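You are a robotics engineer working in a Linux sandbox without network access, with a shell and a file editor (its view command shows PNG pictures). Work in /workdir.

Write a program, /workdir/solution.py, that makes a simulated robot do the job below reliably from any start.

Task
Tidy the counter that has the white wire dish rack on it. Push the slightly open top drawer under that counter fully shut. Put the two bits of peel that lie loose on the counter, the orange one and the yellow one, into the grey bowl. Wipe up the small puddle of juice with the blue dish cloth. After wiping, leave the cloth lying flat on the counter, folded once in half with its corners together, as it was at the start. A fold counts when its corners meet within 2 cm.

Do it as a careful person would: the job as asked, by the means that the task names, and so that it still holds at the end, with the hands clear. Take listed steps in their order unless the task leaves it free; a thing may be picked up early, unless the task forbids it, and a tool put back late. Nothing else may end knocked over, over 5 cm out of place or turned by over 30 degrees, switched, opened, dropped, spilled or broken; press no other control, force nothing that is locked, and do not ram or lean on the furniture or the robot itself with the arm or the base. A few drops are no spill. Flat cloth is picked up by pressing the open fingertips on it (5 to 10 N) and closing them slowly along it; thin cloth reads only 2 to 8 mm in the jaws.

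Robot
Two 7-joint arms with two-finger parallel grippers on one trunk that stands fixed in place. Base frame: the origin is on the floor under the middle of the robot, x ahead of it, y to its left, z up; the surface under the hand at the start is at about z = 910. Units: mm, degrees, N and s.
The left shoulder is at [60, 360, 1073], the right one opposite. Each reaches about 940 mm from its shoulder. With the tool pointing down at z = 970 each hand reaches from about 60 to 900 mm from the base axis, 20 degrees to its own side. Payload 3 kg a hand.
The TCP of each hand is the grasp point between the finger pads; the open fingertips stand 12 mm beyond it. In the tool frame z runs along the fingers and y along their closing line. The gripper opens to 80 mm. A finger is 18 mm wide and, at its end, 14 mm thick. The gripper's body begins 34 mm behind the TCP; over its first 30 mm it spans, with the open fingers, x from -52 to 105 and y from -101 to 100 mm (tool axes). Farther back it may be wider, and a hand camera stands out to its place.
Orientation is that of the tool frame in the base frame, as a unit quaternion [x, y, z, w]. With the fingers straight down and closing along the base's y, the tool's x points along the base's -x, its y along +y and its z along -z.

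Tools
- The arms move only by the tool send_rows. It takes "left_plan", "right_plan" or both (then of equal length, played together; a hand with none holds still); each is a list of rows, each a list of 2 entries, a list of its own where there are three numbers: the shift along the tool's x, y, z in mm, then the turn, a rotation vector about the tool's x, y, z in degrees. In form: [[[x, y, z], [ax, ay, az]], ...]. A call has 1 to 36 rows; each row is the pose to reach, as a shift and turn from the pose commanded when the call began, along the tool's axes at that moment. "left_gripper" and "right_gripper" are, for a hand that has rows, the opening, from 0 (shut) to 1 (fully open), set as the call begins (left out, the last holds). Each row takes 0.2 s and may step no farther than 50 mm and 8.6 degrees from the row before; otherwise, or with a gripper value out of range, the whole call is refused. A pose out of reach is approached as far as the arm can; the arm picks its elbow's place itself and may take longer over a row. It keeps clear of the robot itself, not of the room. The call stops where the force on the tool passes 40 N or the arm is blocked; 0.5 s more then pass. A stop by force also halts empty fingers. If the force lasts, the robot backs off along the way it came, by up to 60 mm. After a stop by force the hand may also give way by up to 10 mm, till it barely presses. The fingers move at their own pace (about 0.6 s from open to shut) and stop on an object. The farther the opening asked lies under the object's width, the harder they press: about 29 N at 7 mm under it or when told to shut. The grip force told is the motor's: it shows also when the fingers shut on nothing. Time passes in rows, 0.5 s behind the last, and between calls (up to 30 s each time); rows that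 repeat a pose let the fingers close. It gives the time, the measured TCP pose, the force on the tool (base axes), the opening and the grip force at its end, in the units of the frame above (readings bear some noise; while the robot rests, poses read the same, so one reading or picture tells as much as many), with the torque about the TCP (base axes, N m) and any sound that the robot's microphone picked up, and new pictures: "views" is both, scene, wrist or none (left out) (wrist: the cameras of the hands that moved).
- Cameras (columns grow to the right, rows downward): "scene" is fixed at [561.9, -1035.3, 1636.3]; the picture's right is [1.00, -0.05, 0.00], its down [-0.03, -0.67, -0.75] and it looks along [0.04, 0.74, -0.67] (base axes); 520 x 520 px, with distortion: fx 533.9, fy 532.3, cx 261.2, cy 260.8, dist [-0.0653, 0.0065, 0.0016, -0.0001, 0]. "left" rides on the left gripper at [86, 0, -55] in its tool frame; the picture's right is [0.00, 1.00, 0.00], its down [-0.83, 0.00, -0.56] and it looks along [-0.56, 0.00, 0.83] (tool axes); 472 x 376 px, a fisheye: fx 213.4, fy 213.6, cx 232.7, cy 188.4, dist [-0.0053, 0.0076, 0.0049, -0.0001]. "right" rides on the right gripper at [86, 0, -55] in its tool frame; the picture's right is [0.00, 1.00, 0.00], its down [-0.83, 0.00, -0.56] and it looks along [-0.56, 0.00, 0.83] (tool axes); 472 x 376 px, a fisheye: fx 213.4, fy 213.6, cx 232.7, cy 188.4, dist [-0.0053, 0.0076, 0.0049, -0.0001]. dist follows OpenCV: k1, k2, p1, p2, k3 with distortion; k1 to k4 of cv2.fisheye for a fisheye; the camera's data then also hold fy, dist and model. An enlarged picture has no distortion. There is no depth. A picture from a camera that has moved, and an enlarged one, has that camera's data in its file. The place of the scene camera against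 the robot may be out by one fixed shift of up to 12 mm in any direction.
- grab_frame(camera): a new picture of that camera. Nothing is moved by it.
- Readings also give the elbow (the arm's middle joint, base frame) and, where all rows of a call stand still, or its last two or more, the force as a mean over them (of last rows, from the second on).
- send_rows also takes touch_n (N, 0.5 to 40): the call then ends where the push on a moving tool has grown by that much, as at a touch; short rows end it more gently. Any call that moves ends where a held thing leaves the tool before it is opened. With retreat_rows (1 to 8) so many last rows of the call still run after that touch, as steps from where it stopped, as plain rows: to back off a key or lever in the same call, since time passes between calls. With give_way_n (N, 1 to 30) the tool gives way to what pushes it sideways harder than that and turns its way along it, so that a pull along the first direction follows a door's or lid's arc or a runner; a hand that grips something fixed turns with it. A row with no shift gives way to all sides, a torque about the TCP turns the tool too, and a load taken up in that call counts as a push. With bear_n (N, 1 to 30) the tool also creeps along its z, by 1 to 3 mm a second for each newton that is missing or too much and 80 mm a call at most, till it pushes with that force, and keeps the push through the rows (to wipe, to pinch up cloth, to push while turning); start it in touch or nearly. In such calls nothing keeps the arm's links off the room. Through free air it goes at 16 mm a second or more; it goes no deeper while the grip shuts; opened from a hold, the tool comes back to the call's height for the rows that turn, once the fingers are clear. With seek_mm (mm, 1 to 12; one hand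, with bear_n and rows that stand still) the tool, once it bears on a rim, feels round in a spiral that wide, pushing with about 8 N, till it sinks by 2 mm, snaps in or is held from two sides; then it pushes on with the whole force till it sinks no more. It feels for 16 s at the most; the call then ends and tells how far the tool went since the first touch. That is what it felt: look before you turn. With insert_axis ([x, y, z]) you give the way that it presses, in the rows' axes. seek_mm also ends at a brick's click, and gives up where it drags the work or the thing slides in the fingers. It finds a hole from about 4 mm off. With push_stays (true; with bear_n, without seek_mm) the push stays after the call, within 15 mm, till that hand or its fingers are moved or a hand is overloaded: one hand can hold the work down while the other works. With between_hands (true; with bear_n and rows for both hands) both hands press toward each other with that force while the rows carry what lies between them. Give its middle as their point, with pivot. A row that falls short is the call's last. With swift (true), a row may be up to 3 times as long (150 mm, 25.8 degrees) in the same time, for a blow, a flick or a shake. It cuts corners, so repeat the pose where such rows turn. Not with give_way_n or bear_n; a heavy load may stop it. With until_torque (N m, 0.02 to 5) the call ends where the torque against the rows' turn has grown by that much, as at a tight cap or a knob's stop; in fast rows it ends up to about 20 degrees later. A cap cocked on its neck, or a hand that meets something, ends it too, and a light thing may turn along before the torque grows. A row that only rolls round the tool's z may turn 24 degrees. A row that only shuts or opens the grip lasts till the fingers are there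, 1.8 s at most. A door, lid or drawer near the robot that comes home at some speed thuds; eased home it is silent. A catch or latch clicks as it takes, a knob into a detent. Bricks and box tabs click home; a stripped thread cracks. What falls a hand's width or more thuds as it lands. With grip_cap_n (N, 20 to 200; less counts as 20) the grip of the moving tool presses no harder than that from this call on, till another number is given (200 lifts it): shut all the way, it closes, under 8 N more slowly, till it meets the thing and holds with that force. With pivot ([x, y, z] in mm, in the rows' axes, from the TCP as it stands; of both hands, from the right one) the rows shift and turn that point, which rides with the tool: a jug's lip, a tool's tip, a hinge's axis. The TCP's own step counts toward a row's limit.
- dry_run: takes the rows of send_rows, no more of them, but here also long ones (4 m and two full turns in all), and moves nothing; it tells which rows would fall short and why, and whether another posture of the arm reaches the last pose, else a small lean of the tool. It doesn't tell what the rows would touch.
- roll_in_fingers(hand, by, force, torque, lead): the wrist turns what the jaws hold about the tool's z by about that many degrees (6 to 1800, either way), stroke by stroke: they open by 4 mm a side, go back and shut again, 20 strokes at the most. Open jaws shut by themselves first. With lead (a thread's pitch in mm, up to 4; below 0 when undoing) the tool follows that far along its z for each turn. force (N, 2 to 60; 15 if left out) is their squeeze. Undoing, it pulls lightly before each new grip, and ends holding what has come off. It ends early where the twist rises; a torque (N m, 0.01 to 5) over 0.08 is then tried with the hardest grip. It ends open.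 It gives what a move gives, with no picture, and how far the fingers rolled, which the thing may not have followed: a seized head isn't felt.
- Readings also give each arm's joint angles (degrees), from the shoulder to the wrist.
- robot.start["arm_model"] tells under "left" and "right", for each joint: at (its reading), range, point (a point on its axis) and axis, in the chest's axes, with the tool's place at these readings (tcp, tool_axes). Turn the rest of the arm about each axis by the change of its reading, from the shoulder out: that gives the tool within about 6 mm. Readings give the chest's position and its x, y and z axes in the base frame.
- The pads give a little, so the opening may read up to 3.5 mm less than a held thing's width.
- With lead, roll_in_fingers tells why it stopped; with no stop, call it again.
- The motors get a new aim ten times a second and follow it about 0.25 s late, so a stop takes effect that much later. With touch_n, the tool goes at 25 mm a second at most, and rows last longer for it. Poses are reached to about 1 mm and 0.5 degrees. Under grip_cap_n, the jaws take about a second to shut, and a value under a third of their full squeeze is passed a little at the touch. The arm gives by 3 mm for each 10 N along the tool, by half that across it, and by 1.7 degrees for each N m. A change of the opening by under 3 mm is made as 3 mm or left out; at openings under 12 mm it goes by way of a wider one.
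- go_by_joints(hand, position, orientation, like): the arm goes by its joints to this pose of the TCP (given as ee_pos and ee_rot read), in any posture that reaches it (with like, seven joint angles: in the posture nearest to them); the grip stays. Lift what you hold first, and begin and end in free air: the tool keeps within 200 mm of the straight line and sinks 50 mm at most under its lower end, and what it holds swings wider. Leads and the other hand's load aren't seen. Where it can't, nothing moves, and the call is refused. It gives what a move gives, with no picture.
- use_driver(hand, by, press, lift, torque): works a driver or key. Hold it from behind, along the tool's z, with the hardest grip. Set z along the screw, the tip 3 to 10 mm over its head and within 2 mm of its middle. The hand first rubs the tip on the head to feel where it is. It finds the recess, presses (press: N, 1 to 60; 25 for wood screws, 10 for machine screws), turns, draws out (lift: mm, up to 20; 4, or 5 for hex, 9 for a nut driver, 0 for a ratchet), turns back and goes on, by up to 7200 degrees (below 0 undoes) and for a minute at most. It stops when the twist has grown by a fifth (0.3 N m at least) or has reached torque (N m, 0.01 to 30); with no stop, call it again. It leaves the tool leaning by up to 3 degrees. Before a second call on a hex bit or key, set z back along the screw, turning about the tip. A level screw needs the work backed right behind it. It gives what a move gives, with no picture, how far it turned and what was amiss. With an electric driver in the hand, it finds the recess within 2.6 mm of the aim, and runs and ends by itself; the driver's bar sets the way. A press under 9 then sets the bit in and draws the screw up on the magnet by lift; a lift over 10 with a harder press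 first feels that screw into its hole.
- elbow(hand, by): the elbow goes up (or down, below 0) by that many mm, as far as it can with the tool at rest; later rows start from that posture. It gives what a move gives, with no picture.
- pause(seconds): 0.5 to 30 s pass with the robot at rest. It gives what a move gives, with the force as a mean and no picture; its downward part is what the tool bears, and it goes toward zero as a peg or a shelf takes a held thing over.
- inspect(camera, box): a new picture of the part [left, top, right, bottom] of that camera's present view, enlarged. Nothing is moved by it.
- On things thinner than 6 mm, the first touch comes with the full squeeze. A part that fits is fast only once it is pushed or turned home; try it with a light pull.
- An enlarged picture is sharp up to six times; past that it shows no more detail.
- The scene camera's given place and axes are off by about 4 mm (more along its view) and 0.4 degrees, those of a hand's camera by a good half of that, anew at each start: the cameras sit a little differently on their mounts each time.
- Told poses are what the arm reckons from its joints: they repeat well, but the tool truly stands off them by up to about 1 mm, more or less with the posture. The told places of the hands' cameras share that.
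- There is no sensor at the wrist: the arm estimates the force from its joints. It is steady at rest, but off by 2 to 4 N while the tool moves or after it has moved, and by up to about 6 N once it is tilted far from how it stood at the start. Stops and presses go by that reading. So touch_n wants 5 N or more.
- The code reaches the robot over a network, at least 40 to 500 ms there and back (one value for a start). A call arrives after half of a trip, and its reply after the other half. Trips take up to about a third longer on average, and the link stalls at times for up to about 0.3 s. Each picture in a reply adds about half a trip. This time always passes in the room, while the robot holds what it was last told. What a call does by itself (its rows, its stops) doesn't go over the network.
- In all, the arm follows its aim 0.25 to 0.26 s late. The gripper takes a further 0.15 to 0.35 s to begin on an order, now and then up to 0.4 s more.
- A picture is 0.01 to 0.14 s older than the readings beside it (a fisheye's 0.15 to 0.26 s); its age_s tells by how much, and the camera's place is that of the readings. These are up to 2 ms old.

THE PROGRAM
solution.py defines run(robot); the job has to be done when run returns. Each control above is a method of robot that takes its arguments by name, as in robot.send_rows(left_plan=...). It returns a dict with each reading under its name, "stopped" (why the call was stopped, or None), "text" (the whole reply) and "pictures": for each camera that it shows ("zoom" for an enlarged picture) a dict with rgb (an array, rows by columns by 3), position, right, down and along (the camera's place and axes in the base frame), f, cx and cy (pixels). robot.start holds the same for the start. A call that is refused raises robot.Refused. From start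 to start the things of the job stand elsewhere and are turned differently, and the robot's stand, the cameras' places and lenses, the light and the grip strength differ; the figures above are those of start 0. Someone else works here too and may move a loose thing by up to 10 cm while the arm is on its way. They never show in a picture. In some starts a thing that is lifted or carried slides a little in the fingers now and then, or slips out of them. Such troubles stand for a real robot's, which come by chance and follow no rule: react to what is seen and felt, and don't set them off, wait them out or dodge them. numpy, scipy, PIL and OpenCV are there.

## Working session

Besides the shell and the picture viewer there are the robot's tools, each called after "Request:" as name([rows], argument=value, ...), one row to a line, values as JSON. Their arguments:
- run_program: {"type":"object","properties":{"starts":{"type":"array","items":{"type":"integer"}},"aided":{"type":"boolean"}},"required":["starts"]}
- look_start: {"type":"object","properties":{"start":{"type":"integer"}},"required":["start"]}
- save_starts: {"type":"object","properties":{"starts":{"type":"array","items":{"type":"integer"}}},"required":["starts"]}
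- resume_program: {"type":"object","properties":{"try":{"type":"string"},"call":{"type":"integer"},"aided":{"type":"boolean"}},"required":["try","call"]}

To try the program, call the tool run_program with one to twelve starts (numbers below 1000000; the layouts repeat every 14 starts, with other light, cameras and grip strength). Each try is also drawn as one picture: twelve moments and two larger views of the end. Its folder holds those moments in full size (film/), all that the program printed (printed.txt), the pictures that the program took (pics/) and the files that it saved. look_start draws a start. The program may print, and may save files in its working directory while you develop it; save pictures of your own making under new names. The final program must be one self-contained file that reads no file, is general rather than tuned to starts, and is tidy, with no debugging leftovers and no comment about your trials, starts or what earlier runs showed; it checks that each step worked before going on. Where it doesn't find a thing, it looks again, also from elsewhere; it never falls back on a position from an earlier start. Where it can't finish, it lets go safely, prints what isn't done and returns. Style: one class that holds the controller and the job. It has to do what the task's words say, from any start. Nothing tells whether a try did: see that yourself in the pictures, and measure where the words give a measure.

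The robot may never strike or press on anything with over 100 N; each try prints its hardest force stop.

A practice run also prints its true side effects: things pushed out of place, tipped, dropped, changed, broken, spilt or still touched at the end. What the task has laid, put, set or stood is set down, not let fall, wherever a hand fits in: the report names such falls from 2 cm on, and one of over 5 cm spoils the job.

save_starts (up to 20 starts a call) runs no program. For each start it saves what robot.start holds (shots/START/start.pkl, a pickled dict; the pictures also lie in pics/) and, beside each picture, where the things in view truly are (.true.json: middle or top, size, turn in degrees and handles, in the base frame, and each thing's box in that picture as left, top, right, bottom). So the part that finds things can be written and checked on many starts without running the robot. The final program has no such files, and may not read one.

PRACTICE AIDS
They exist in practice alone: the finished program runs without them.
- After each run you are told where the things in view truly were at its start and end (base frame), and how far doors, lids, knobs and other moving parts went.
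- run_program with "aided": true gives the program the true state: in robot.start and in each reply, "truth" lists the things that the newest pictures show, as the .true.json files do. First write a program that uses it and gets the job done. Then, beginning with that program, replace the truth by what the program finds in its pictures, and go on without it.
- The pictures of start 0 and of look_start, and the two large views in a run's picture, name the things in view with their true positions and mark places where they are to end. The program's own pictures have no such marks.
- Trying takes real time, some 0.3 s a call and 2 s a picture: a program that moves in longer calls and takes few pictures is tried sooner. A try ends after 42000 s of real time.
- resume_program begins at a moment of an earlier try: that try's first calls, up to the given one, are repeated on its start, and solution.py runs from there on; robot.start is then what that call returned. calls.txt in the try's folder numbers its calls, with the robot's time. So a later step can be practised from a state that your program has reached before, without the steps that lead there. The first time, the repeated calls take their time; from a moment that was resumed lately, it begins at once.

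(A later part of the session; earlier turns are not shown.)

```bash
cd /workdir && cat src/60_peels.py src/70_wipe.py src/80_job.py dev/debug_tail.py build.sh
```

```text
    # ------------------------------------------------------------------ the peels

    def bowl_contents(self, bowl):
        """Places (from the bowl's middle) of all that lies in the bowl, and the area of each peel's colour."""
        top = self.around(bowl.view, bowl.centre, BOWL_RADIUS, 1.5, height=FLAT_THING + 4)
        places = top.places - bowl.centre
        scraps = top.shown & (np.linalg.norm(places, axis=2) < BOWL_RADIUS - 8) & (top.warm > 0.35)
        kinds = self.peel_kind(top.red, top.warm)[self.grow(self.grow(scraps & (top.warm > 0.85), -1), 1)]
        return places[scraps], dict(zip(PEELS, np.bincount(kinds, minlength=2) * top.cell ** 2))

    def plan_grasp(self, hand, peel, name):
        """A turn of the hand that has room. A grip from end to end holds best, a slanting one worst."""
        obstacles = self.obstacles(name)
        direction, _ = self.bearing(hand, peel.centre)
        point = np.append(peel.centre, FINGERTIP + 1)
        choices = []
        for yaw in direction + np.arange(-100, 101, 8):
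            opening = min(np.ptp(peel.points @ self.heading(yaw + 90)) + 24, FULL_OPENING)
            shape = self.hand_shape(opening)
            from_ends = abs((yaw - peel.angle) % 180 - 90)
            unsafe = np.interp(from_ends, (0, 20, 45, 70, 90), (0, 0.15, 1.1, 0.55, 0.45))
            for tilt in (0, 15, -15):
                rot = self.upright(yaw, tilt)
                choices.append(SimpleNamespace(rot=rot, points=[point], opening=opening,
                                               crowding=self.crowding(obstacles, shape, point, rot),
                                               cost=unsafe + abs(tilt) / 100 + abs(yaw - direction) / 1500))
        return self.best_reachable(hand, choices, f"grasp the {name}")

    def plan_release(self, hand, bowl, name):
        """A spot in the bowl beside what lies in it, with the fingers closing along the bowl's wall."""
        obstacles, shape = self.obstacles(name), self.hand_shape()
        contents, _ = self.bowl_contents(bowl)
        direction, _ = self.bearing(hand, bowl.centre)
        present = self.yaw_of(self.pose(hand)[1])
        off_middle = np.interp(self.opening(hand), (28, 41), (20, 15))
        choices = []
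        for yaw, side, tilt in itertools.product(direction + np.arange(-100, 101, 10), (-1, 1), (0, 15)):
            outward = side * self.heading(yaw)
            point, rot = np.append(bowl.centre + off_middle * outward, RELEASE_H), self.upright(yaw, tilt)
            covered = np.count_nonzero(np.linalg.norm(contents - 24 * outward, axis=1) < 22) / 600
            if abs(yaw - present) < 160:
                choices.append(SimpleNamespace(rot=rot, points=[point],
                                               crowding=self.crowding(obstacles, shape, point, rot),
                                               cost=covered + tilt / 150 + abs(yaw - present) / 900))
        return self.best_reachable(hand, choices, "get into the bowl")

    def touch_counter(self, hand, place):
        """Lower the open fingers until they stand on the counter, and take its height from that."""
        _, rot = self.pose(hand)
        below_tcp = -rot.apply([[x, 0, FINGERTIP] for x in (-9, 9)])[:, 2].min()
        if not self.lower(hand, place, 0.0, below_tcp + (3 if self.top_felt else 10)):
            raise RuntimeError("the fingers came down on something")
        if self.state["stopped"]:
            self.origin[2] += self.pose(hand)[0][2] - below_tcp
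            self.top_felt = True
            self.survey(self.views[-1])

    def holds(self, hand):
        return 8 < self.opening(hand) < 60 and self.state[f"{hand}_grasp_force"] > 5

    def pick_up(self, hand, name):
        """Approach a peel till a second view confirms its place, then grip it at the counter's level."""
        peel = None
        for _ in range(4):
            earlier, peel = peel, self.find(name, hand)
            grasp = self.plan_grasp(hand, peel, name)
            self.move(hand, *((np.append(peel.centre, h), grasp.rot) for h in (HOVER_H, CLOSE_H)),
                      opening=grasp.opening, look=True)
            if self.agree(peel, self.things[name] if self.sees(name) else earlier):
                break
        else:
            raise RuntimeError(f"the {name} did not stay in place")
        self.touch_counter(hand, self.things[name].centre)
        point = np.append(self.things[name].centre, self.pose(hand)[0][2])
        self.send(hand, [(point, grasp.rot)], rest=6, opening=0, grip_cap_n=20)
        if not self.holds(hand):
            raise RuntimeError(f"the fingers missed the {name}")
        self.holding = hand

    def carry(self, hand, place, rot, name):
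        """Take the held peel over a place, on the lowest route that has room, and look from there."""
        tall, shape = self.obstacles(name)[:1], self.hand_shape(self.opening(hand))
        start, start_rot = self.pose(hand)
        end = (np.append(place, CARRY_H), rot)
        routes = [[(np.append(start[:2], h), start_rot), (np.append(place, h), rot), end] for h in (CARRY_H, HOVER_H)]
        over_all = [*self.way_up(hand), (np.array([min(place[0], LOOK_U), place[1], LOOK_H]), rot), *routes[1][1:]]
        allowed = 0.1 + max(self.crowding(tall, shape, start, start_rot), self.crowding(tall, shape, *end))
        route = next((route for route in routes
                      if all(self.crowding(tall, shape, *pose) < allowed for pose in self.path(hand, route, 25))), over_all)
        self.move(hand, *route, step=22, look=True)

    def lay_in_bowl(self, hand, name, bowl):
        """Bring the held peel over the bowl, make sure that the bowl is still there, and set it down."""
        earlier = None
        for _ in range(4):
            release = self.plan_release(hand, bowl, name)
            spot = release.points[0][:2]
            self.carry(hand, spot, release.rot, name)
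            second = self.things["bowl"] if self.sees("bowl") else earlier
            if self.agree(bowl, second):
                spot = spot + (second.centre - bowl.centre) / 2
                if self.lower(hand, spot, RELEASE_H, BOWL_HEIGHT + FINGERTIP - 8):
                    self.let_go(hand)
                    return
            earlier, bowl = bowl, self.find("bowl", hand)
        raise RuntimeError(f"the {name} could not be lowered into the bowl")

    def let_go(self, hand):
        """Open the fingers a little, where they are, and rise."""
        point, rot = self.pose(hand)
        if self.holds(hand):
            self.send(hand, [(point, rot)], rest=3, opening=self.opening(hand) + 9)
        self.holding = None
        self.move(hand, (point + 45 * UP, rot), step=20)

    def put_in_bowl(self, name):
        """Fetch a peel until it is seen in the bowl; after a miss or a slip, look for it anew."""
        trouble = f"the {name} is not seen in the bowl"
        bowl = self.find("bowl")
        before = self.bowl_contents(bowl)[1][name]
        for _ in range(6):
            try:
                hand = self.holding
                if not hand:
                    hand = self.handier(bowl.centre, self.things.get(name, bowl).centre)
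                    self.pick_up(hand, name)
                self.lay_in_bowl(hand, name, bowl)
            except RuntimeError as error:
                trouble = error
            if self.holding and not self.holds(self.holding):
                self.holding = None
            if not self.holding:
                bowl = self.find("bowl")
                if self.bowl_contents(bowl)[1][name] > before + 150 and not self.sees(name):
                    self.things.pop(name, None)
                    return
        raise RuntimeError(trouble)

    def set_down(self):
        """Lay a peel that is still held on the nearest free part of the counter."""
        hand = self.holding
        if hand and self.holds(hand):
            point, rot = self.pose(hand)
            obstacles, shape = self.obstacles(), self.hand_shape(FULL_OPENING)
            places = [point[:2] + shift for shift in itertools.product(range(-150, 151, 30), repeat=2)]
            place = min((place for place in places if 50 < place[0] < max(LOOK_U, point[0] + 1)),
                        key=lambda place: np.linalg.norm(place - point[:2]) / 500
                        + self.crowding(obstacles, shape, np.append(place, FINGERTIP + 2), rot))
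            self.move(hand, *((np.append(over, HOVER_H), rot) for over in (point[:2], place)), (np.append(place, CLOSE_H), rot))
            self.lower(hand, place, FINGERTIP, 2 * FINGERTIP)
            self.let_go(hand)
        self.holding = None

    # ------------------------------------------------------------------ the juice

    def plan_wipe(self, hand, cloth, juice, home):
        """Where to press on the cloth, and where the hand must go to rub the juice and to bring the cloth home.

        Both fingertips press on the folded cloth, so that it slides as one piece and keeps its fold.
        """
        obstacles = self.obstacles("cloth")
        direction, _ = self.bearing(hand, cloth.centre)
        along, across = self.heading(cloth.angle), self.heading(cloth.angle + 90)
        shift = juice.centre - cloth.centre
        spare = (cloth.size[0] - juice.size[0]) / 4
        shift -= np.clip(shift @ along, -spare, spare) * along
        stroke = np.clip((cloth.size[1] - np.ptp(juice.points @ across)) / 2 - 6, 10, 25) * across
        shifts = [0 * shift, shift + stroke, shift - stroke, home - cloth.centre]
        choices = []
        for turns, tilt, offset in itertools.product(range(-4, 5), (0, 15), (0, -25, 25)):
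            yaw = cloth.angle + 90 * turns
            if abs(yaw - direction) < 110:
                rot = self.upright(yaw, tilt)
                opening = FULL_OPENING if turns % 2 else cloth.size[1] / 2
                points = [np.append(cloth.centre + offset * along + move, FINGERTIP + CLOTH_HEIGHT) for move in shifts]
                shape = self.hand_shape(opening)
                choices.append(SimpleNamespace(rot=rot, points=points, opening=opening,
                                               crowding=max(self.crowding(obstacles, shape, point, rot) for point in points),
                                               cost=0.3 * (turns % 2) + tilt / 150 + abs(offset) / 125))
        return self.best_reachable(hand, choices, "wipe")

    def home_of(self, cloth):
        """Where the cloth is to end: where it lies, or, if it has been moved, where it lay at first."""
        self.cloth_at_first = self.cloth_at_first or cloth
        moved = np.linalg.norm(cloth.centre - self.cloth_at_first.centre) > 25
        u, v = self.cloth_at_first.centre if moved else cloth.centre
        return np.array([max(u, cloth.centre[0] - cloth.points[:, 0].min() + 8), v])

    def press_on_cloth(self, hand, juice):
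        """Stand the fingertips on the cloth, once a second view confirms its place."""
        cloth = None
        for _ in range(4):
            earlier, cloth = cloth, self.find("cloth", hand)
            wipe = self.plan_wipe(hand, cloth, juice, self.home_of(cloth))
            place = wipe.points[0][:2]
            self.move(hand, *((np.append(place, h), wipe.rot) for h in (HOVER_H, CLOSE_H)), opening=wipe.opening, look=True)
            if self.lies_there(cloth, self.views[-1]) or self.agree(cloth, earlier):
                if self.lower(hand, place, FINGERTIP, FINGERTIP + FLAT_THING + 6):
                    return cloth, wipe
        raise RuntimeError("the fingers could not be set on the cloth")

    def lies_there(self, cloth, view):
        """Whether a view, which may show only part of the cloth, shows it where it was."""
        top = self.around(view, cloth.centre, 180, MAP_CELL, height=CLOTH_HEIGHT)
        axes = np.array([self.heading(cloth.angle), self.heading(cloth.angle + 90)])
        outside = (np.abs((top.places - cloth.centre) @ axes.T) - cloth.size / 2).max(axis=2)
        blue = self.blue(top) & (top.places[..., 0] > 0)
        wrong = top.shown & np.where(blue, outside > 10, outside < -10)
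        return wrong.sum() < 0.03 * np.count_nonzero(top.shown & (outside < 0))

    def rub(self, hand, wipe):
        """Slide the cloth onto the juice, rub to and fro, and slide it home, all under a light press."""
        point, rot = self.pose(hand)
        _, there, back, home = ((point + target - wipe.points[0], rot) for target in wipe.points)
        self.send(hand, [(point, rot)], rest=2, bear_n=PRESS)
        for waypoints in ([there, back] * 3, [there, back] * 4, [home]):
            self.move(hand, *waypoints, step=11, bear_n=PRESS)
        self.move(hand, (self.pose(hand)[0] + 40 * UP, rot), step=10)

    def juice_left(self, juice, view):
        """How much warmer in colour the puddle's place is than the counter round it."""
        top = self.around(view, juice.centre, 80, MAP_CELL)
        puddle = np.zeros_like(top.shown)
        puddle[tuple(((juice.points - top.places[0, 0]) / top.cell).round().astype(int).T)] = True
        grey = top.shown & ~self.grow(self.blue(top), 4)
        ring = self.grow(puddle, 10) & ~self.grow(puddle, 4) & grey
        if grey[puddle].mean() < 0.8 or not ring.any():
            raise RuntimeError("the puddle's place could not be checked")
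        return top.warm[puddle & grey].mean() - np.median(top.warm[ring])

    def wipe_up(self):
        """Wipe until no juice is seen, then check that the cloth lies on the counter as it was folded."""
        juice = self.things.get("juice") or self.find("juice")
        hand = self.handier(self.things.get("cloth", juice).centre, juice.centre)
        self.look_at(hand, juice.centre)
        juice, folded_size = self.things["juice"], None
        for _ in range(3):
            cloth, wipe = self.press_on_cloth(hand, juice)
            folded_size = cloth.size if folded_size is None else folded_size
            self.rub(hand, wipe)
            self.things["cloth"].centre = self.home_of(cloth)
            self.look_at(hand, juice.centre)
            if self.juice_left(juice, self.views[-1]) < 0.025:
                break
        else:
            raise RuntimeError("some juice is left")
        cloth = self.find("cloth", hand)
        if np.abs(cloth.size - folded_size).max() > 15 or cloth.points[:, 0].min() < -10:
            raise RuntimeError("the juice is gone, but the cloth no longer lies as it did")

    # ------------------------------------------------------------------ the job

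    def attempt(self, what, step, *arguments):
        """Run a step; if it fails, say so and let go safely. Returns whether it worked."""
        try:
            step(*arguments)
        except (RuntimeError, self.robot.Refused) as error:
            print(f"Not done: {what} ({error}).")
            if self.holding and step != self.set_down:
                self.attempt("setting the peel down", self.set_down)
            return False
        return True

    def withdraw(self):
        for hand in HANDS:
            self.park(hand)

    def tidy(self):
        if not self.attempt("the whole job", self.find_counter):
            return
        done = [self.attempt("shutting the drawer", self.shut_drawer),
                *(self.attempt(f"putting the {name} into the bowl", self.put_in_bowl, name) for name in PEELS),
                self.attempt("wiping up the juice", self.wipe_up),
                self.attempt("taking the hands clear", self.withdraw)]
        if all(done):
            print("The counter is tidy.")


def run(robot):
    CounterTidier(robot).tidy()


import pickle as _pk, time as _tm, traceback as _tb
class _Spy:
    def __init__(s, r): s.r = r; s.start = r.start; s.Refused = r.Refused; s.log = [('start', {}, r.start)]
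    def __getattr__(s, n):
        def call(**kw):
            o = getattr(s.r, n)(**kw); s.log.append((n, kw, o))
            h = kw.get('hand') or ('left' if 'left_plan' in kw else 'right')
            k = {a[:7]: (len(b) if a.endswith('plan') else round(float(b), 2) if isinstance(b, float) else b) for a, b in kw.items() if a not in ('position', 'orientation', 'like', 'hand')}
            f = lambda v: [round(x) for x in v]
            hd = [l for l in o['text'].split('\n') if 'heard' in l]
            print(f"  [{len(s.log)-1}] {o['t']:.1f}", k, o[h + '_ee_pos'], 'F', f(o[h + '_force']), 'w', o[h + '_grip_width'], o[h + '_grasp_force'], 'q', f(o[h + '_joint angles']), (o['stopped'] or '')[:70], *hd)
            return o
        return call
def _wrap(name, show):
    f = getattr(CounterTidier, name)
    def g(self, *a, **k):
        try: o = f(self, *a, **k)
        except RuntimeError as e:
            print('!!', name, e); raise
        t = show(self, a, o)
        if t: print(name, t)
        return o
    setattr(CounterTidier, name, g)
_xy = lambda s, c: s.to_base([*c[:2], 0])[:2].round().astype(int).tolist()
_ch = lambda s, a, o: f"yaw {s.yaw_of(o.rot):.0f} tilt {np.degrees(np.arcsin(o.rot.apply([-1,0,0])[2])):.0f} crowd {o.crowding:.2f} cost {o.cost:.2f} at {_xy(s, o.points[0])}"
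_wrap('survey', lambda s, a, o: str({n[:6]: (_xy(s, t.centre), round(float(getattr(t, 'score', 0) or getattr(t, 'area', 0)), 2), *(t.size.round().tolist() if n == 'cloth' else [])) for n, t in s.things.items() if t.view is a[0]}))
_wrap('locate_knobs', lambda s, a, o: str([s.to_base(p).round().tolist() for p in o]))
_wrap('find_open_drawer', lambda s, a, o: str(o))
for _n in ('plan_grasp', 'plan_release', 'plan_wipe'): _wrap(_n, _ch)
_wrap('bowl_contents', lambda s, a, o: str((len(o[0]), {k: float(v) for k, v in o[1].items()})))
_wrap('juice_left', lambda s, a, o: f'{o:.3f}')
_wrap('lies_there', lambda s, a, o: str(o))
_wrap('touch_counter', lambda s, a, o: f'top {s.origin[2]:.1f}')
for _n in ('pick_up', 'lay_in_bowl'): _wrap(_n, lambda s, a, o: 'ok')
def run(robot):
    spy = _Spy(robot)
    try: CounterTidier(spy).tidy()
    except Exception: _tb.print_exc(); print(_tb.format_exc())
    _pk.dump(spy.log, open('log.pkl', 'wb'))
#!/bin/sh
cd /workdir; cat src/*.py > solution.py; [ "$1" = d ] && cat dev/debug_tail.py >> solution.py; python3 -c "import ast;ast.parse(open('solution.py').read())"; wc -l solution.py
```

```bash
cd /workdir && python3 - <<'E'
s=open('dev/debug_tail.py').read()
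s=s.replace("import pickle as _pk, time as _tm, traceback as _tb\n","import pickle as _pk, time as _tm, traceback as _tb\n_T = []\ndef _log(*a): _T.append(' '.join(map(str, a)))\n")
s=s.replace('            print(f"  [{len(s.log)-1}]','            if hd or o[\'stopped\'] and not kw.get(\'touch_n\'): print(len(s.log)-1, (o[\'stopped\'] or \'\')[:70], *hd)\n            _log(f"  [{len(s.log)-1}]')
s=s.replace("print('!!', name, e); raise","print('!!', name, e); _log('!!', name, e); raise")
s=s.replace("if t: print(name, t)","if t: _log(name, t)")
s=s.replace("    _pk.dump(spy.log","    open('trace.txt', 'w').write('\\n'.join(_T) + '\\n')\n    _pk.dump(spy.log")
open('dev/debug_tail.py','w').write(s)
E
cat dev/debug_tail.py; ./build.sh d; ls runs/007_start0
```

```text
import pickle as _pk, time as _tm, traceback as _tb
_T = []
def _log(*a): _T.append(' '.join(map(str, a)))
class _Spy:
    def __init__(s, r): s.r = r; s.start = r.start; s.Refused = r.Refused; s.log = [('start', {}, r.start)]
    def __getattr__(s, n):
        def call(**kw):
            o = getattr(s.r, n)(**kw); s.log.append((n, kw, o))
            h = kw.get('hand') or ('left' if 'left_plan' in kw else 'right')
            k = {a[:7]: (len(b) if a.endswith('plan') else round(float(b), 2) if isinstance(b, float) else b) for a, b in kw.items() if a not in ('position', 'orientation', 'like', 'hand')}
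            f = lambda v: [round(x) for x in v]
            hd = [l for l in o['text'].split('\n') if 'heard' in l]
            if hd or o['stopped'] and not kw.get('touch_n'): print(len(s.log)-1, (o['stopped'] or '')[:70], *hd)
            _log(f"  [{len(s.log)-1}] {o['t']:.1f}", k, o[h + '_ee_pos'], 'F', f(o[h + '_force']), 'w', o[h + '_grip_width'], o[h + '_grasp_force'], 'q', f(o[h + '_joint angles']), (o['stopped'] or '')[:70], *hd)
            return o
        return call
def _wrap(name, show):
    f = getattr(CounterTidier, name)
    def g(self, *a, **k):
        try: o = f(self, *a, **k)
        except RuntimeError as e:
            print('!!', name, e); _log('!!', name, e); raise
        t = show(self, a, o)
        if t: _log(name, t)
        return o
    setattr(CounterTidier, name, g)
_xy = lambda s, c: s.to_base([*c[:2], 0])[:2].round().astype(int).tolist()
_ch = lambda s, a, o: f"yaw {s.yaw_of(o.rot):.0f} tilt {np.degrees(np.arcsin(o.rot.apply([-1,0,0])[2])):.0f} crowd {o.crowding:.2f} cost {o.cost:.2f} at {_xy(s, o.points[0])}"
_wrap('survey', lambda s, a, o: str({n[:6]: (_xy(s, t.centre), round(float(getattr(t, 'score', 0) or getattr(t, 'area', 0)), 2), *(t.size.round().tolist() if n == 'cloth' else [])) for n, t in s.things.items() if t.view is a[0]}))
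_wrap('locate_knobs', lambda s, a, o: str([s.to_base(p).round().tolist() for p in o]))
_wrap('find_open_drawer', lambda s, a, o: str(o))
for _n in ('plan_grasp', 'plan_release', 'plan_wipe'): _wrap(_n, _ch)
_wrap('bowl_contents', lambda s, a, o: str((len(o[0]), {k: float(v) for k, v in o[1].items()})))
_wrap('juice_left', lambda s, a, o: f'{o:.3f}')
_wrap('lies_there', lambda s, a, o: str(o))
_wrap('touch_counter', lambda s, a, o: f'top {s.origin[2]:.1f}')
for _n in ('pick_up', 'lay_in_bowl'): _wrap(_n, lambda s, a, o: 'ok')
def run(robot):
    spy = _Spy(robot)
    try: CounterTidier(spy).tidy()
    except Exception: _tb.print_exc(); print(_tb.format_exc())
    open('trace.txt', 'w').write('\n'.join(_T) + '\n')
    _pk.dump(spy.log, open('log.pkl', 'wb'))
1055 solution.py
calls.txt
film
film.png
log.pkl
pics
printed.txt
solution.py
```

Request:
run_program(starts=[102,104,105,106,109,100,101,110])

```text
start 102: the program ran to its end; ended at 161 s after 51 calls; force stops 0; side effects: none; picture: runs/009_start102/film.png
truly, at the start (base frame, mm): towel cabinet top drawer middle [763.0, 76.0, 761.0], slid to 60.0 (shut 0.0, open 400.0); orange peel middle [732.0, -257.0, 922.0], turned -112.0 degrees; scrap bowl top [868.0, -322.0, 920.0], turned -7.0 degrees; lemon rind middle [722.0, -197.0, 922.0], turned -20.0 degrees; dish cloth middle [710.0, 101.0, 921.0], its own corners [[599.0, 156.0, 918.0], [599.0, 152.0, 925.0], [819.0, 150.0, 924.0], [819.0, 154.0, 918.0]], 52% lying open; sink counter top [895.0, -215.0, 915.0], turned -90.0 degrees; scrap bowl middle [868.0, -322.0, 938.0], turned -7.0 degrees; potato peel middle [868.0, -322.0, 927.0], turned -7.0 degrees; mug middle [704.0, -619.0, 963.0], turned -150.0 degrees
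truly, at the end (base frame, mm): towel cabinet top drawer middle [823.0, 76.0, 761.0], slid to 0.0 (shut 0.0, open 400.0); orange peel middle [886.0, -311.0, 930.0], turned -38.0 degrees; scrap bowl top [868.0, -322.0, 920.0], turned -7.0 degrees; lemon rind middle [848.0, -337.0, 931.0], turned 136.0 degrees; dish cloth middle [709.0, 98.0, 921.0], its own corners [[598.0, 155.0, 918.0], [599.0, 151.0, 925.0], [818.0, 145.0, 924.0], [818.0, 150.0, 918.0]], 52% lying open; sink counter top [895.0, -215.0, 915.0], turned -90.0 degrees; mug middle [704.0, -619.0, 963.0], turned -150.0 degrees
truly, parts that move: towel cabinet top drawer slides from 0 (shut) to 400 (open) mm: 60 at the start, 0 to 60 on the way, 0 at the end; towel cabinet second drawer slides from 0 (shut) to 400 (open) mm: 0 at the start, 0 to 0 on the way, 0 at the end; towel cabinet third drawer slides from 0 (shut) to 400 (open) mm: 0 at the start, 0 to 0 on the way, 0 at the end; cutlery cabinet top drawer slides from 0 (shut) to 400 (open) mm: 0 at the start, 0 to 0 on the way, 0 at the end; cutlery cabinet second drawer slides from 0 (shut) to 400 (open) mm: 0 at the start, 0 to 0 on the way, 0 at the end
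8  heard: thud
!! pick_up the fingers missed the yellow peel
solution.py:596: RuntimeWarning: overflow encountered in multiply
  return [(MAP_CELL * cv2.distanceTransform((~mask).astype(np.uint8), cv2.DIST_L2, 5), height, wanted)
The counter is tidy.

start 104: the program ran to its end; ended at 144 s after 46 calls; force stops 0; side effects: none; picture: runs/009_start104/film.png
truly, at the start (base frame, mm): towel cabinet top drawer middle [629.0, -451.0, 761.0], slid to 60.0 (shut 0.0, open 400.0); orange peel middle [419.0, -494.0, 922.0], turned -93.0 degrees; scrap bowl top [216.0, -820.0, 920.0], turned 132.0 degrees; lemon rind middle [276.0, -725.0, 922.0], turned 79.0 degrees; dish cloth middle [609.0, -395.0, 921.0], its own corners [[569.0, -278.0, 918.0], [567.0, -281.0, 925.0], [721.0, -438.0, 924.0], [724.0, -435.0, 918.0]], 52% lying open; sink counter top [516.0, -750.0, 915.0], turned -135.0 degrees; scrap bowl middle [216.0, -820.0, 938.0], turned 132.0 degrees; potato peel middle [216.0, -820.0, 927.0], turned 132.0 degrees; dish rack middle [742.0, -658.0, 978.0], turned -135.0 degrees
truly, at the end (base frame, mm): towel cabinet top drawer middle [671.0, -493.0, 761.0], slid to 0.0 (shut 0.0, open 400.0); orange peel middle [236.0, -815.0, 927.0], turned 114.0 degrees; scrap bowl top [216.0, -820.0, 920.0], turned 132.0 degrees; lemon rind middle [215.0, -843.0, 932.0], turned 32.0 degrees; dish cloth middle [608.0, -398.0, 921.0], its own corners [[569.0, -280.0, 918.0], [567.0, -283.0, 925.0], [719.0, -442.0, 924.0], [722.0, -439.0, 918.0]], 52% lying open; sink counter top [516.0, -750.0, 915.0], turned -135.0 degrees
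truly, parts that move: towel cabinet top drawer slides from 0 (shut) to 400 (open) mm: 60 at the start, -0 to 60 on the way, 0 at the end; towel cabinet second drawer slides from 0 (shut) to 400 (open) mm: 0 at the start, 0 to 0 on the way, 0 at the end; towel cabinet third drawer slides from 0 (shut) to 400 (open) mm: 0 at the start, 0 to 0 on the way, 0 at the end; cutlery cabinet top drawer slides from 0 (shut) to 400 (open) mm: 0 at the start, 0 to 0 on the way, 0 at the end; dishwasher power button slides from 0 (shut) to 2 (open) mm: -0 at the start, -0 to -0 on the way, -0 at the end; cutlery cabinet second drawer slides from 0 (shut) to 400 (open) mm: 0 at the start, 0 to 0 on the way, 0 at the end; dishwasher program dial turns from 0 (shut) to 240 (open) degrees: 0 at the start, 0 to 0 on the way, 0 at the end
8  heard: thud
solution.py:596: RuntimeWarning: overflow encountered in multiply
  return [(MAP_CELL * cv2.distanceTransform((~mask).astype(np.uint8), cv2.DIST_L2, 5), height, wanted)
The counter is tidy.

start 105: the program ran to its end; ended at 147 s after 46 calls; force stops 0; side effects: none; picture: runs/009_start105/film.png
truly, at the start (base frame, mm): towel cabinet top drawer middle [813.0, 26.0, 761.0], slid to 60.0 (shut 0.0, open 400.0); orange peel middle [773.0, -384.0, 922.0], turned 153.0 degrees; scrap bowl top [701.0, -510.0, 920.0], turned 23.0 degrees; lemon rind middle [794.0, -216.0, 922.0], turned -111.0 degrees; dish cloth middle [760.0, 51.0, 921.0], its own corners [[649.0, 106.0, 918.0], [649.0, 102.0, 925.0], [869.0, 100.0, 924.0], [869.0, 104.0, 918.0]], 52% lying open; sink counter top [945.0, -265.0, 915.0], turned -90.0 degrees; scrap bowl middle [701.0, -510.0, 938.0], turned 23.0 degrees; potato peel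 middle [701.0, -510.0, 927.0], turned 23.0 degrees
truly, at the end (base frame, mm): towel cabinet top drawer middle [873.0, 26.0, 761.0], slid to 0.0 (shut 0.0, open 400.0); orange peel middle [701.0, -530.0, 927.0], turned -140.0 degrees; scrap bowl top [701.0, -510.0, 920.0], turned 23.0 degrees; lemon rind middle [726.0, -519.0, 932.0], turned -91.0 degrees; dish cloth middle [761.0, 47.0, 921.0], its own corners [[650.0, 103.0, 918.0], [651.0, 99.0, 925.0], [870.0, 94.0, 924.0], [870.0, 99.0, 918.0]], 52% lying open; sink counter top [945.0, -265.0, 915.0], turned -90.0 degrees; scrap bowl middle [701.0, -510.0, 938.0], turned 23.0 degrees; potato peel middle [698.0, -502.0, 927.0], turned 25.0 degrees
truly, parts that move: towel cabinet top drawer slides from 0 (shut) to 400 (open) mm: 60 at the start, -0 to 60 on the way, 0 at the end; towel cabinet second drawer slides from 0 (shut) to 400 (open) mm: 0 at the start, 0 to 0 on the way, 0 at the end; towel cabinet third drawer slides from 0 (shut) to 400 (open) mm: 0 at the start, 0 to 0 on the way, 0 at the end; cutlery cabinet top drawer slides from 0 (shut) to 400 (open) mm: 0 at the start, 0 to 0 on the way, 0 at the end; dishwasher power button slides from 0 (shut) to 2 (open) mm: -0 at the start, -0 to -0 on the way, -0 at the end; cutlery cabinet second drawer slides from 0 (shut) to 400 (open) mm: 0 at the start, 0 to 0 on the way, 0 at the end; dishwasher program dial turns from 0 (shut) to 240 (open) degrees: 0 at the start, 0 to 0 on the way, 0 at the end
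8  heard: thud
solution.py:596: RuntimeWarning: overflow encountered in multiply
  return [(MAP_CELL * cv2.distanceTransform((~mask).astype(np.uint8), cv2.DIST_L2, 5), height, wanted)
The counter is tidy.

start 106: the program ran to its end; ended at 145 s after 47 calls; force stops 0; side effects: none; picture: runs/009_start106/film.png
truly, at the start (base frame, mm): towel cabinet top drawer middle [763.0, 76.0, 761.0], slid to 60.0 (shut 0.0, open 400.0); orange peel middle [642.0, -2.0, 922.0], turned 154.0 degrees; scrap bowl top [675.0, -344.0, 920.0], turned -111.0 degrees; lemon rind middle [871.0, -318.0, 922.0], turned -58.0 degrees; dish cloth middle [710.0, 101.0, 921.0], its own corners [[599.0, 156.0, 918.0], [599.0, 152.0, 925.0], [819.0, 150.0, 924.0], [819.0, 154.0, 918.0]], 52% lying open; sink counter top [895.0, -215.0, 915.0], turned -90.0 degrees; scrap bowl middle [675.0, -344.0, 938.0], turned -111.0 degrees; potato peel middle [675.0, -344.0, 927.0], turned -111.0 degrees
truly, at the end (base frame, mm): towel cabinet top drawer middle [823.0, 76.0, 761.0], slid to 0.0 (shut 0.0, open 400.0); orange peel middle [694.0, -334.0, 931.0], turned 102.0 degrees; scrap bowl top [675.0, -344.0, 920.0], turned -111.0 degrees; lemon rind middle [689.0, -365.0, 933.0], turned -124.0 degrees; dish cloth middle [711.0, 98.0, 921.0], its own corners [[600.0, 154.0, 918.0], [601.0, 150.0, 925.0], [820.0, 144.0, 924.0], [820.0, 148.0, 918.0]], 51% lying open; sink counter top [895.0, -215.0, 915.0], turned -90.0 degrees; scrap bowl middle [675.0, -344.0, 938.0], turned -111.0 degrees; potato peel middle [673.0, -344.0, 927.0], turned -112.0 degrees; mug middle [704.0, -620.0, 963.0], turned -150.0 degrees
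truly, parts that move: towel cabinet top drawer slides from 0 (shut) to 400 (open) mm: 60 at the start, -0 to 60 on the way, 0 at the end; towel cabinet second drawer slides from 0 (shut) to 400 (open) mm: 0 at the start, 0 to 0 on the way, 0 at the end; towel cabinet third drawer slides from 0 (shut) to 400 (open) mm: 0 at the start, 0 to 0 on the way, 0 at the end; cutlery cabinet top drawer slides from 0 (shut) to 400 (open) mm: 0 at the start, 0 to 0 on the way, 0 at the end; cutlery cabinet second drawer slides from 0 (shut) to 400 (open) mm: 0 at the start, 0 to 0 on the way, 0 at the end
8  heard: thud
solution.py:596: RuntimeWarning: overflow encountered in multiply
  return [(MAP_CELL * cv2.distanceTransform((~mask).astype(np.uint8), cv2.DIST_L2, 5), height, wanted)
The counter is tidy.

start 109: the program ran to its end; ended at 53 s after 16 calls; force stops 0; side effects: none; picture: runs/009_start109/film.png
truly, at the start (base frame, mm): towel cabinet top drawer middle [763.0, 176.0, 761.0], slid to 60.0 (shut 0.0, open 400.0); orange peel middle [827.0, -140.0, 922.0], turned -67.0 degrees; scrap bowl top [731.0, -341.0, 920.0], turned -87.0 degrees; lemon rind middle [641.0, 64.0, 922.0], turned -168.0 degrees; dish cloth middle [710.0, 201.0, 921.0], its own corners [[599.0, 256.0, 918.0], [599.0, 252.0, 925.0], [819.0, 250.0, 924.0], [819.0, 254.0, 918.0]], 52% lying open; sink counter top [895.0, -115.0, 915.0], turned -90.0 degrees; scrap bowl middle [731.0, -341.0, 938.0], turned -87.0 degrees; potato peel middle [731.0, -341.0, 927.0], turned -87.0 degrees; mug middle [704.0, -520.0, 963.0], turned -150.0 degrees
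truly, at the end (base frame, mm): towel cabinet top drawer middle [823.0, 176.0, 761.0], slid to 0.0 (shut 0.0, open 400.0); orange peel middle [827.0, -140.0, 922.0], turned -67.0 degrees; scrap bowl top [731.0, -341.0, 920.0], turned -87.0 degrees; lemon rind middle [641.0, 64.0, 922.0], turned -168.0 degrees; dish cloth middle [710.0, 201.0, 921.0], its own corners [[599.0, 256.0, 918.0], [599.0, 252.0, 925.0], [819.0, 250.0, 924.0], [819.0, 254.0, 918.0]], 52% lying open; sink counter top [895.0, -115.0, 915.0], turned -90.0 degrees; scrap bowl middle [731.0, -341.0, 938.0], turned -87.0 degrees; potato peel middle [731.0, -341.0, 927.0], turned -87.0 degrees
truly, parts that move: towel cabinet top drawer slides from 0 (shut) to 400 (open) mm: 60 at the start, -0 to 60 on the way, 0 at the end; towel cabinet second drawer slides from 0 (shut) to 400 (open) mm: 0 at the start, 0 to 0 on the way, 0 at the end; towel cabinet third drawer slides from 0 (shut) to 400 (open) mm: 0 at the start, 0 to 0 on the way, 0 at the end; cutlery cabinet top drawer slides from 0 (shut) to 400 (open) mm: 0 at the start, 0 to 0 on the way, 0 at the end
7  heard: thud
Not done: shutting the drawer (the right hand did not arrive (out of reach)).
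Not done: putting the orange peel into the bowl (the right hand did not arrive (out of reach)).
Not done: putting the yellow peel into the bowl (the right hand did not arrive (out of reach)).
Not done: wiping up the juice (the right hand did not arrive (out of reach)).
Not done: taking the hands clear (the right hand did not arrive (out of reach)).

start 100: the program ran to its end; ended at 155 s after 45 calls; force stops 0; side effects: none; picture: runs/009_start100/film.png
truly, at the start (base frame, mm): towel cabinet top drawer middle [763.0, 26.0, 761.0], slid to 60.0 (shut 0.0, open 400.0); orange peel middle [721.0, -196.0, 922.0], turned 74.0 degrees; scrap bowl top [694.0, -440.0, 920.0], turned -90.0 degrees; lemon rind middle [635.0, -41.0, 922.0], turned 145.0 degrees; dish cloth middle [710.0, 51.0, 921.0], its own corners [[599.0, 106.0, 918.0], [599.0, 102.0, 925.0], [819.0, 100.0, 924.0], [819.0, 104.0, 918.0]], 52% lying open; sink counter top [895.0, -265.0, 915.0], turned -90.0 degrees; scrap bowl middle [694.0, -440.0, 938.0], turned -90.0 degrees; potato peel middle [694.0, -440.0, 927.0], turned -90.0 degrees
truly, at the end (base frame, mm): towel cabinet top drawer middle [823.0, 26.0, 761.0], slid to 0.0 (shut 0.0, open 400.0); orange peel middle [713.0, -447.0, 930.0], turned 92.0 degrees; scrap bowl top [694.0, -440.0, 920.0], turned -90.0 degrees; lemon rind middle [705.0, -419.0, 934.0], turned 153.0 degrees; dish cloth middle [710.0, 47.0, 921.0], its own corners [[600.0, 103.0, 918.0], [600.0, 99.0, 925.0], [820.0, 94.0, 924.0], [820.0, 98.0, 918.0]], 52% lying open; sink counter top [895.0, -265.0, 915.0], turned -90.0 degrees; scrap bowl middle [694.0, -440.0, 938.0], turned -90.0 degrees; potato peel middle [690.0, -440.0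, 927.0], turned -91.0 degrees; mug middle [704.0, -670.0, 963.0], turned -150.0 degrees
truly, parts that move: towel cabinet top drawer slides from 0 (shut) to 400 (open) mm: 60 at the start, 0 to 60 on the way, 0 at the end; towel cabinet second drawer slides from 0 (shut) to 400 (open) mm: 0 at the start, 0 to 0 on the way, 0 at the end; towel cabinet third drawer slides from 0 (shut) to 400 (open) mm: 0 at the start, 0 to 0 on the way, 0 at the end; cutlery cabinet top drawer slides from 0 (shut) to 400 (open) mm: 0 at the start, 0 to 0 on the way, 0 at the end; cutlery cabinet second drawer slides from 0 (shut) to 400 (open) mm: 0 at the start, 0 to 0 on the way, 0 at the end
7  heard: thud
solution.py:596: RuntimeWarning: overflow encountered in multiply
  return [(MAP_CELL * cv2.distanceTransform((~mask).astype(np.uint8), cv2.DIST_L2, 5), height, wanted)
The counter is tidy.

start 101: the program ran to its end; ended at 127 s after 37 calls; force stops 0; side effects: none; picture: runs/009_start101/film.png
truly, at the start (base frame, mm): towel cabinet top drawer middle [763.0, 26.0, 761.0], slid to 60.0 (shut 0.0, open 400.0); orange peel middle [765.0, -215.0, 922.0], turned -97.0 degrees; scrap bowl top [678.0, -458.0, 920.0], turned -14.0 degrees; lemon rind middle [666.0, -194.0, 922.0], turned 52.0 degrees; dish cloth middle [710.0, 51.0, 921.0], its own corners [[599.0, 106.0, 918.0], [599.0, 102.0, 925.0], [819.0, 100.0, 924.0], [819.0, 104.0, 918.0]], 52% lying open; sink counter top [895.0, -265.0, 915.0], turned -90.0 degrees; scrap bowl middle [678.0, -458.0, 938.0], turned -14.0 degrees; potato peel middle [678.0, -458.0, 927.0], turned -14.0 degrees
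truly, at the end (base frame, mm): towel cabinet top drawer middle [823.0, 26.0, 761.0], slid to -0.0 (shut 0.0, open 400.0); orange peel middle [704.0, -467.0, 928.0], turned -112.0 degrees; scrap bowl top [678.0, -458.0, 920.0], turned -14.0 degrees; lemon rind middle [682.0, -440.0, 932.0], turned -6.0 degrees; dish cloth middle [710.0, 51.0, 921.0], its own corners [[599.0, 106.0, 918.0], [599.0, 102.0, 925.0], [819.0, 100.0, 924.0], [819.0, 104.0, 918.0]], 52% lying open; sink counter top [895.0, -265.0, 915.0], turned -90.0 degrees; scrap bowl middle [678.0, -458.0, 938.0], turned -14.0 degrees; potato peel middle [674.0, -458.0, 927.0], turned -10.0 degrees; mug middle [704.0, -669.0, 963.0], turned -150.0 degrees
truly, parts that move: towel cabinet top drawer slides from 0 (shut) to 400 (open) mm: 60 at the start, -0 to 60 on the way, -0 at the end; towel cabinet second drawer slides from 0 (shut) to 400 (open) mm: 0 at the start, 0 to 0 on the way, 0 at the end; towel cabinet third drawer slides from 0 (shut) to 400 (open) mm: 0 at the start, 0 to 0 on the way, 0 at the end; cutlery cabinet top drawer slides from 0 (shut) to 400 (open) mm: 0 at the start, 0 to 0 on the way, 0 at the end; cutlery cabinet second drawer slides from 0 (shut) to 400 (open) mm: 0 at the start, 0 to 0 on the way, 0 at the end; dishwasher power button slides from 0 (shut) to 2 (open) mm: -0 at the start, -0 to -0 on the way, -0 at the end
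8  heard: thud
!! plan_wipe the right hand has no room or reach to wipe
Not done: wiping up the juice (the right hand has no room or reach to wipe).

start 110: the program ran to its end; ended at 146 s after 46 calls; force stops 0; side effects: none; picture: runs/009_start110/film.png
truly, at the start (base frame, mm): towel cabinet top drawer middle [763.0, 76.0, 761.0], slid to 60.0 (shut 0.0, open 400.0); orange peel middle [769.0, -195.0, 922.0], turned -61.0 degrees; scrap bowl top [694.0, -422.0, 920.0], turned -125.0 degrees; lemon rind middle [629.0, -4.0, 922.0], turned 156.0 degrees; dish cloth middle [710.0, 101.0, 921.0], its own corners [[599.0, 156.0, 918.0], [599.0, 152.0, 925.0], [819.0, 150.0, 924.0], [819.0, 154.0, 918.0]], 52% lying open; sink counter top [895.0, -215.0, 915.0], turned -90.0 degrees; scrap bowl middle [694.0, -422.0, 938.0], turned -125.0 degrees; potato peel middle [694.0, -422.0, 927.0], turned -125.0 degrees; mug middle [704.0, -619.0, 963.0], turned -150.0 degrees
truly, at the end (base frame, mm): towel cabinet top drawer middle [823.0, 76.0, 761.0], slid to 0.0 (shut 0.0, open 400.0); orange peel middle [718.0, -419.0, 931.0], turned -76.0 degrees; scrap bowl top [694.0, -422.0, 920.0], turned -125.0 degrees; lemon rind middle [686.0, -447.0, 932.0], turned 172.0 degrees; dish cloth middle [709.0, 98.0, 921.0], its own corners [[598.0, 154.0, 918.0], [599.0, 150.0, 925.0], [818.0, 145.0, 924.0], [818.0, 149.0, 918.0]], 52% lying open; sink counter top [895.0, -215.0, 915.0], turned -90.0 degrees; scrap bowl middle [694.0, -422.0, 938.0], turned -125.0 degrees; potato peel middle [694.0, -422.0, 927.0], turned -126.0 degrees; mug middle [704.0, -619.0, 963.0], turned -150.0 degrees
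truly, parts that move: towel cabinet top drawer slides from 0 (shut) to 400 (open) mm: 60 at the start, -0 to 60 on the way, 0 at the end; towel cabinet second drawer slides from 0 (shut) to 400 (open) mm: 0 at the start, 0 to 0 on the way, 0 at the end; towel cabinet third drawer slides from 0 (shut) to 400 (open) mm: 0 at the start, 0 to 0 on the way, 0 at the end; cutlery cabinet top drawer slides from 0 (shut) to 400 (open) mm: 0 at the start, 0 to 0 on the way, 0 at the end; hand soap pump slides from 0 (shut) to 16 (open) mm: -0 at the start, -0 to -0 on the way, -0 at the end; cutlery cabinet second drawer slides from 0 (shut) to 400 (open) mm: 0 at the start, 0 to 0 on the way, 0 at the end; dishwasher program dial turns from 0 (shut) to 240 (open) degrees: 0 at the start, 0 to 0 on the way, 0 at the end
7  heard: thud
solution.py:596: RuntimeWarning: overflow encountered in multiply
  return [(MAP_CELL * cv2.distanceTransform((~mask).astype(np.uint8), cv2.DIST_L2, 5), height, wanted)
The counter is tidy.
```

```bash
cd /workdir; cat runs/009_start109/trace.txt | cut -c1-330; echo; tail -n 22 runs/009_start101/trace.txt | cut -c1-300
```

```text
survey {'yellow': ([643, 58], 899.16), 'juice': ([735, 42], 2871.0), 'orange': ([831, -150], 1046.14)}
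survey {'yellow': ([642, 68], 932.63), 'juice': ([734, 57], 2889.0), 'orange': ([833, -138], 1183.06), 'bowl': ([739, -341], 0.84)}
  [1] 2.1 {'left_pl': 4, 'left_gr': 1.0} [397.9, 450.7, 1170.3] F [-1, 0, 0] w 79.9 0.2 q [-5, -39, -8, 140, -5, 79, 5] 
  [2] 4.3 {'right_p': 7, 'views': 'wrist'} [388.2, -98.8, 1070.2] F [0, -1, 1] w 79.9 0.0 q [16, -24, 21, 142, 10, 61, 31] 
  [3] 6.8 {'right_p': 7, 'views': 'wrist'} [386.6, 100.9, 1069.6] F [0, 1, 0] w 79.9 0.0 q [21, 4, 35, 115, -2, 62, 56] 
locate_knobs [[608.0, -262.0, 418.0], [603.0, 179.0, 424.0], [607.0, -262.0, 611.0], [600.0, 178.0, 617.0], [539.0, 178.0, 779.0], [606.0, -263.0, 773.0]]
find_open_drawer (array([ -37.60560425,  175.83692055, -131.13558385]), np.float64(63.96829785823557))
  [4] 8.7 {'right_p': 1, 'right_g': 0.0} [387.7, 117.8, 1100.2] F [1, 1, 2] w 0.0 18.6 q [22, 5, 35, 109, -4, 67, 58] 
  [5] 14.4 {} [387.0, 117.1, 1099.6] F [3, 0, 0] w 0.0 18.6 q [29, 0, 42, 130, -90, 66, -142] 
  [6] 17.6 {'right_p': 11} [490.1, 117.7, 751.0] F [5, 0, 2] w 0.0 18.1 q [36, 54, 26, 110, -126, 80, -118] 
  [7] 24.1 {'right_p': 28, 'touch_n': 12} [601.2, 118.1, 751.3] F [2, 0, 1] w 0.0 18.5 q [32, 60, 21, 96, -131, 69, -123]  heard: thud
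  [8] 27.6 {'right_p': 35, 'touch_n': 12} [602.9, 118.1, 750.7] F [1, 0, 1] w 0.0 19.4 q [32, 60, 21, 95, -131, 69, -123] stopped in row 13 (right hand): the force on the tool changed by as mu
  [9] 32.8 {'right_p': 32, 'touch_n': 22} [602.9, 118.0, 750.8] F [1, 0, 1] w 0.0 18.4 q [33, 60, 21, 95, -131, 69, -123] stopped in row 21 (right hand): the force on the tool changed by as mu
  [10] 39.5 {'right_p': 32, 'touch_n': 34} [602.8, 118.2, 749.4] F [-2, 0, 0] w 0.0 18.4 q [33, 60, 20, 95, -130, 69, -122] stopped in row 29 (right hand): the force on the tool changed by as mu
  [11] 41.9 {'right_p': 8, 'touch_n': 34} [602.7, 118.2, 749.6] F [-24, -10, 6] w 0.0 19.1 q [33, 60, 20, 95, -130, 68, -123] 
  [12] 45.6 {'right_p': 14} [401.0, 116.2, 1100.7] F [4, 1, 3] w 0.0 18.5 q [32, 1, 38, 129, -92, 64, -143] 
  [13] 48.4 {'right_p': 16, 'views': 'wrist'} [530.9, -60.0, 1089.3] F [1, 0, 0] w 0.0 18.5 q [48, -9, -22, 138, -81, 6, -208] 
  [14] 49.9 {'right_p': 10, 'views': 'wrist'} [531.9, -60.8, 1089.6] F [2, 1, 0] w 0.0 19.2 q [60, -10, -33, 138, -83, 8, -208] 
  [15] 51.2 {'right_p': 9, 'right_g': 1.0} [531.3, -62.1, 1088.9] F [3, 2, 1] w 79.9 0.0 q [70, -12, -43, 138, -83, 10, -209] 
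  [16] 52.5 {'right_p': 9, 'right_g': 1.0} [530.7, -63.7, 1089.3] F [1, 1, 0] w 79.9 0.1 q [80, -15, -53, 138, -86, 14, -209] 

  [28] 96.8 {'right_p': 16, 'touch_n': 5.5} [664.4, -191.8, 927.3] F [-2, -3, 4] w 61.0 0.0 q [22, 23, -7, 109, 4, 48, 58] stopped in row 14 (right hand): the force on the tool changed by as mu
survey {'yellow': ([664, -193], 863.22), 'orange': ([719, -102], 2376.87)}
touch_counter top 915.3
  [29] 99.5 {'right_p': 7, 'grip_ca': 20, 'right_g': 0.0} [664.1, -193.3, 927.6] F [-1, -2, 3] w 41.3 18.5 q [22, 23, -7, 109, 4, 48, 58] 
pick_up ok
bowl_contents (823, {'orange peel': 756.0, 'yellow peel': 0.0})
plan_release yaw -99 tilt 0 crowd 0.00 cost 0.23 at [680, -444]
  [30] 103.8 {'right_p': 17, 'views': 'wrist'} [680.6, -443.7, 989.2] F [0, 0, 2] w 41.3 18.6 q [11, 19, -21, 107, 8, 56, 86] 
survey {'bowl': ([680, -458], 0.74)}
  [31] 107.5 {'right_p': 11, 'touch_n': 5.5} [681.8, -442.8, 951.4] F [0, 0, 3] w 41.3 18.9 q [11, 22, -20, 108, 10, 51, 85] 
  [32] 109.8 {'right_p': 4, 'right_g': 0.63} [681.8, -442.8, 951.5] F [0, 0, 3] w 50.2 0.1 q [11, 22, -20, 108, 10, 52, 85] 
  [33] 111.3 {'right_p': 3} [681.3, -443.2, 996.8] F [1, -1, 0] w 50.2 0.1 q [11, 19, -21, 106, 8, 57, 86] 
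lay_in_bowl ok
  [34] 115.6 {'right_p': 16, 'views': 'wrist'} [679.7, -458.7, 1075.0] F [-1, -1, 3] w 50.2 0.0 q [2, 14, -12, 100, 3, 66, -7] 
survey {'bowl': ([680, -458], 0.72)}
bowl_contents (1148, {'orange peel': 837.0, 'yellow peel': 571.5})
  [35] 119.4 {'right_p': 11, 'views': 'wrist'} [729.4, -99.1, 1075.6] F [-1, -2, 0] w 50.2 0.1 q [21, 32, 1, 72, 0, 76, 11] 
survey {'cloth': ([711, 47], 25056.22, 219.0, 113.0), 'juice': ([729, -100], 2988.0)}
  [36] 121.8 {'right_p': 5, 'views': 'wrist'} [682.0, 28.9, 1075.4] F [0, -3, 0] w 50.2 0.1 q [30, 36, 4, 66, -2, 78, 17] 
survey {'cloth': ([711, 50], 24236.72, 220.0, 108.0), 'juice': ([729, -98], 2889.0)}
!! plan_wipe the right hand has no room or reach to wipe
  [37] 126.3 {'right_p': 12, 'right_g': 1.0} [399.0, -450.1, 1174.2] F [-1, -2, 1] w 79.9 0.0 q [8, -40, -17, 139, -11, 80, 11] 
```

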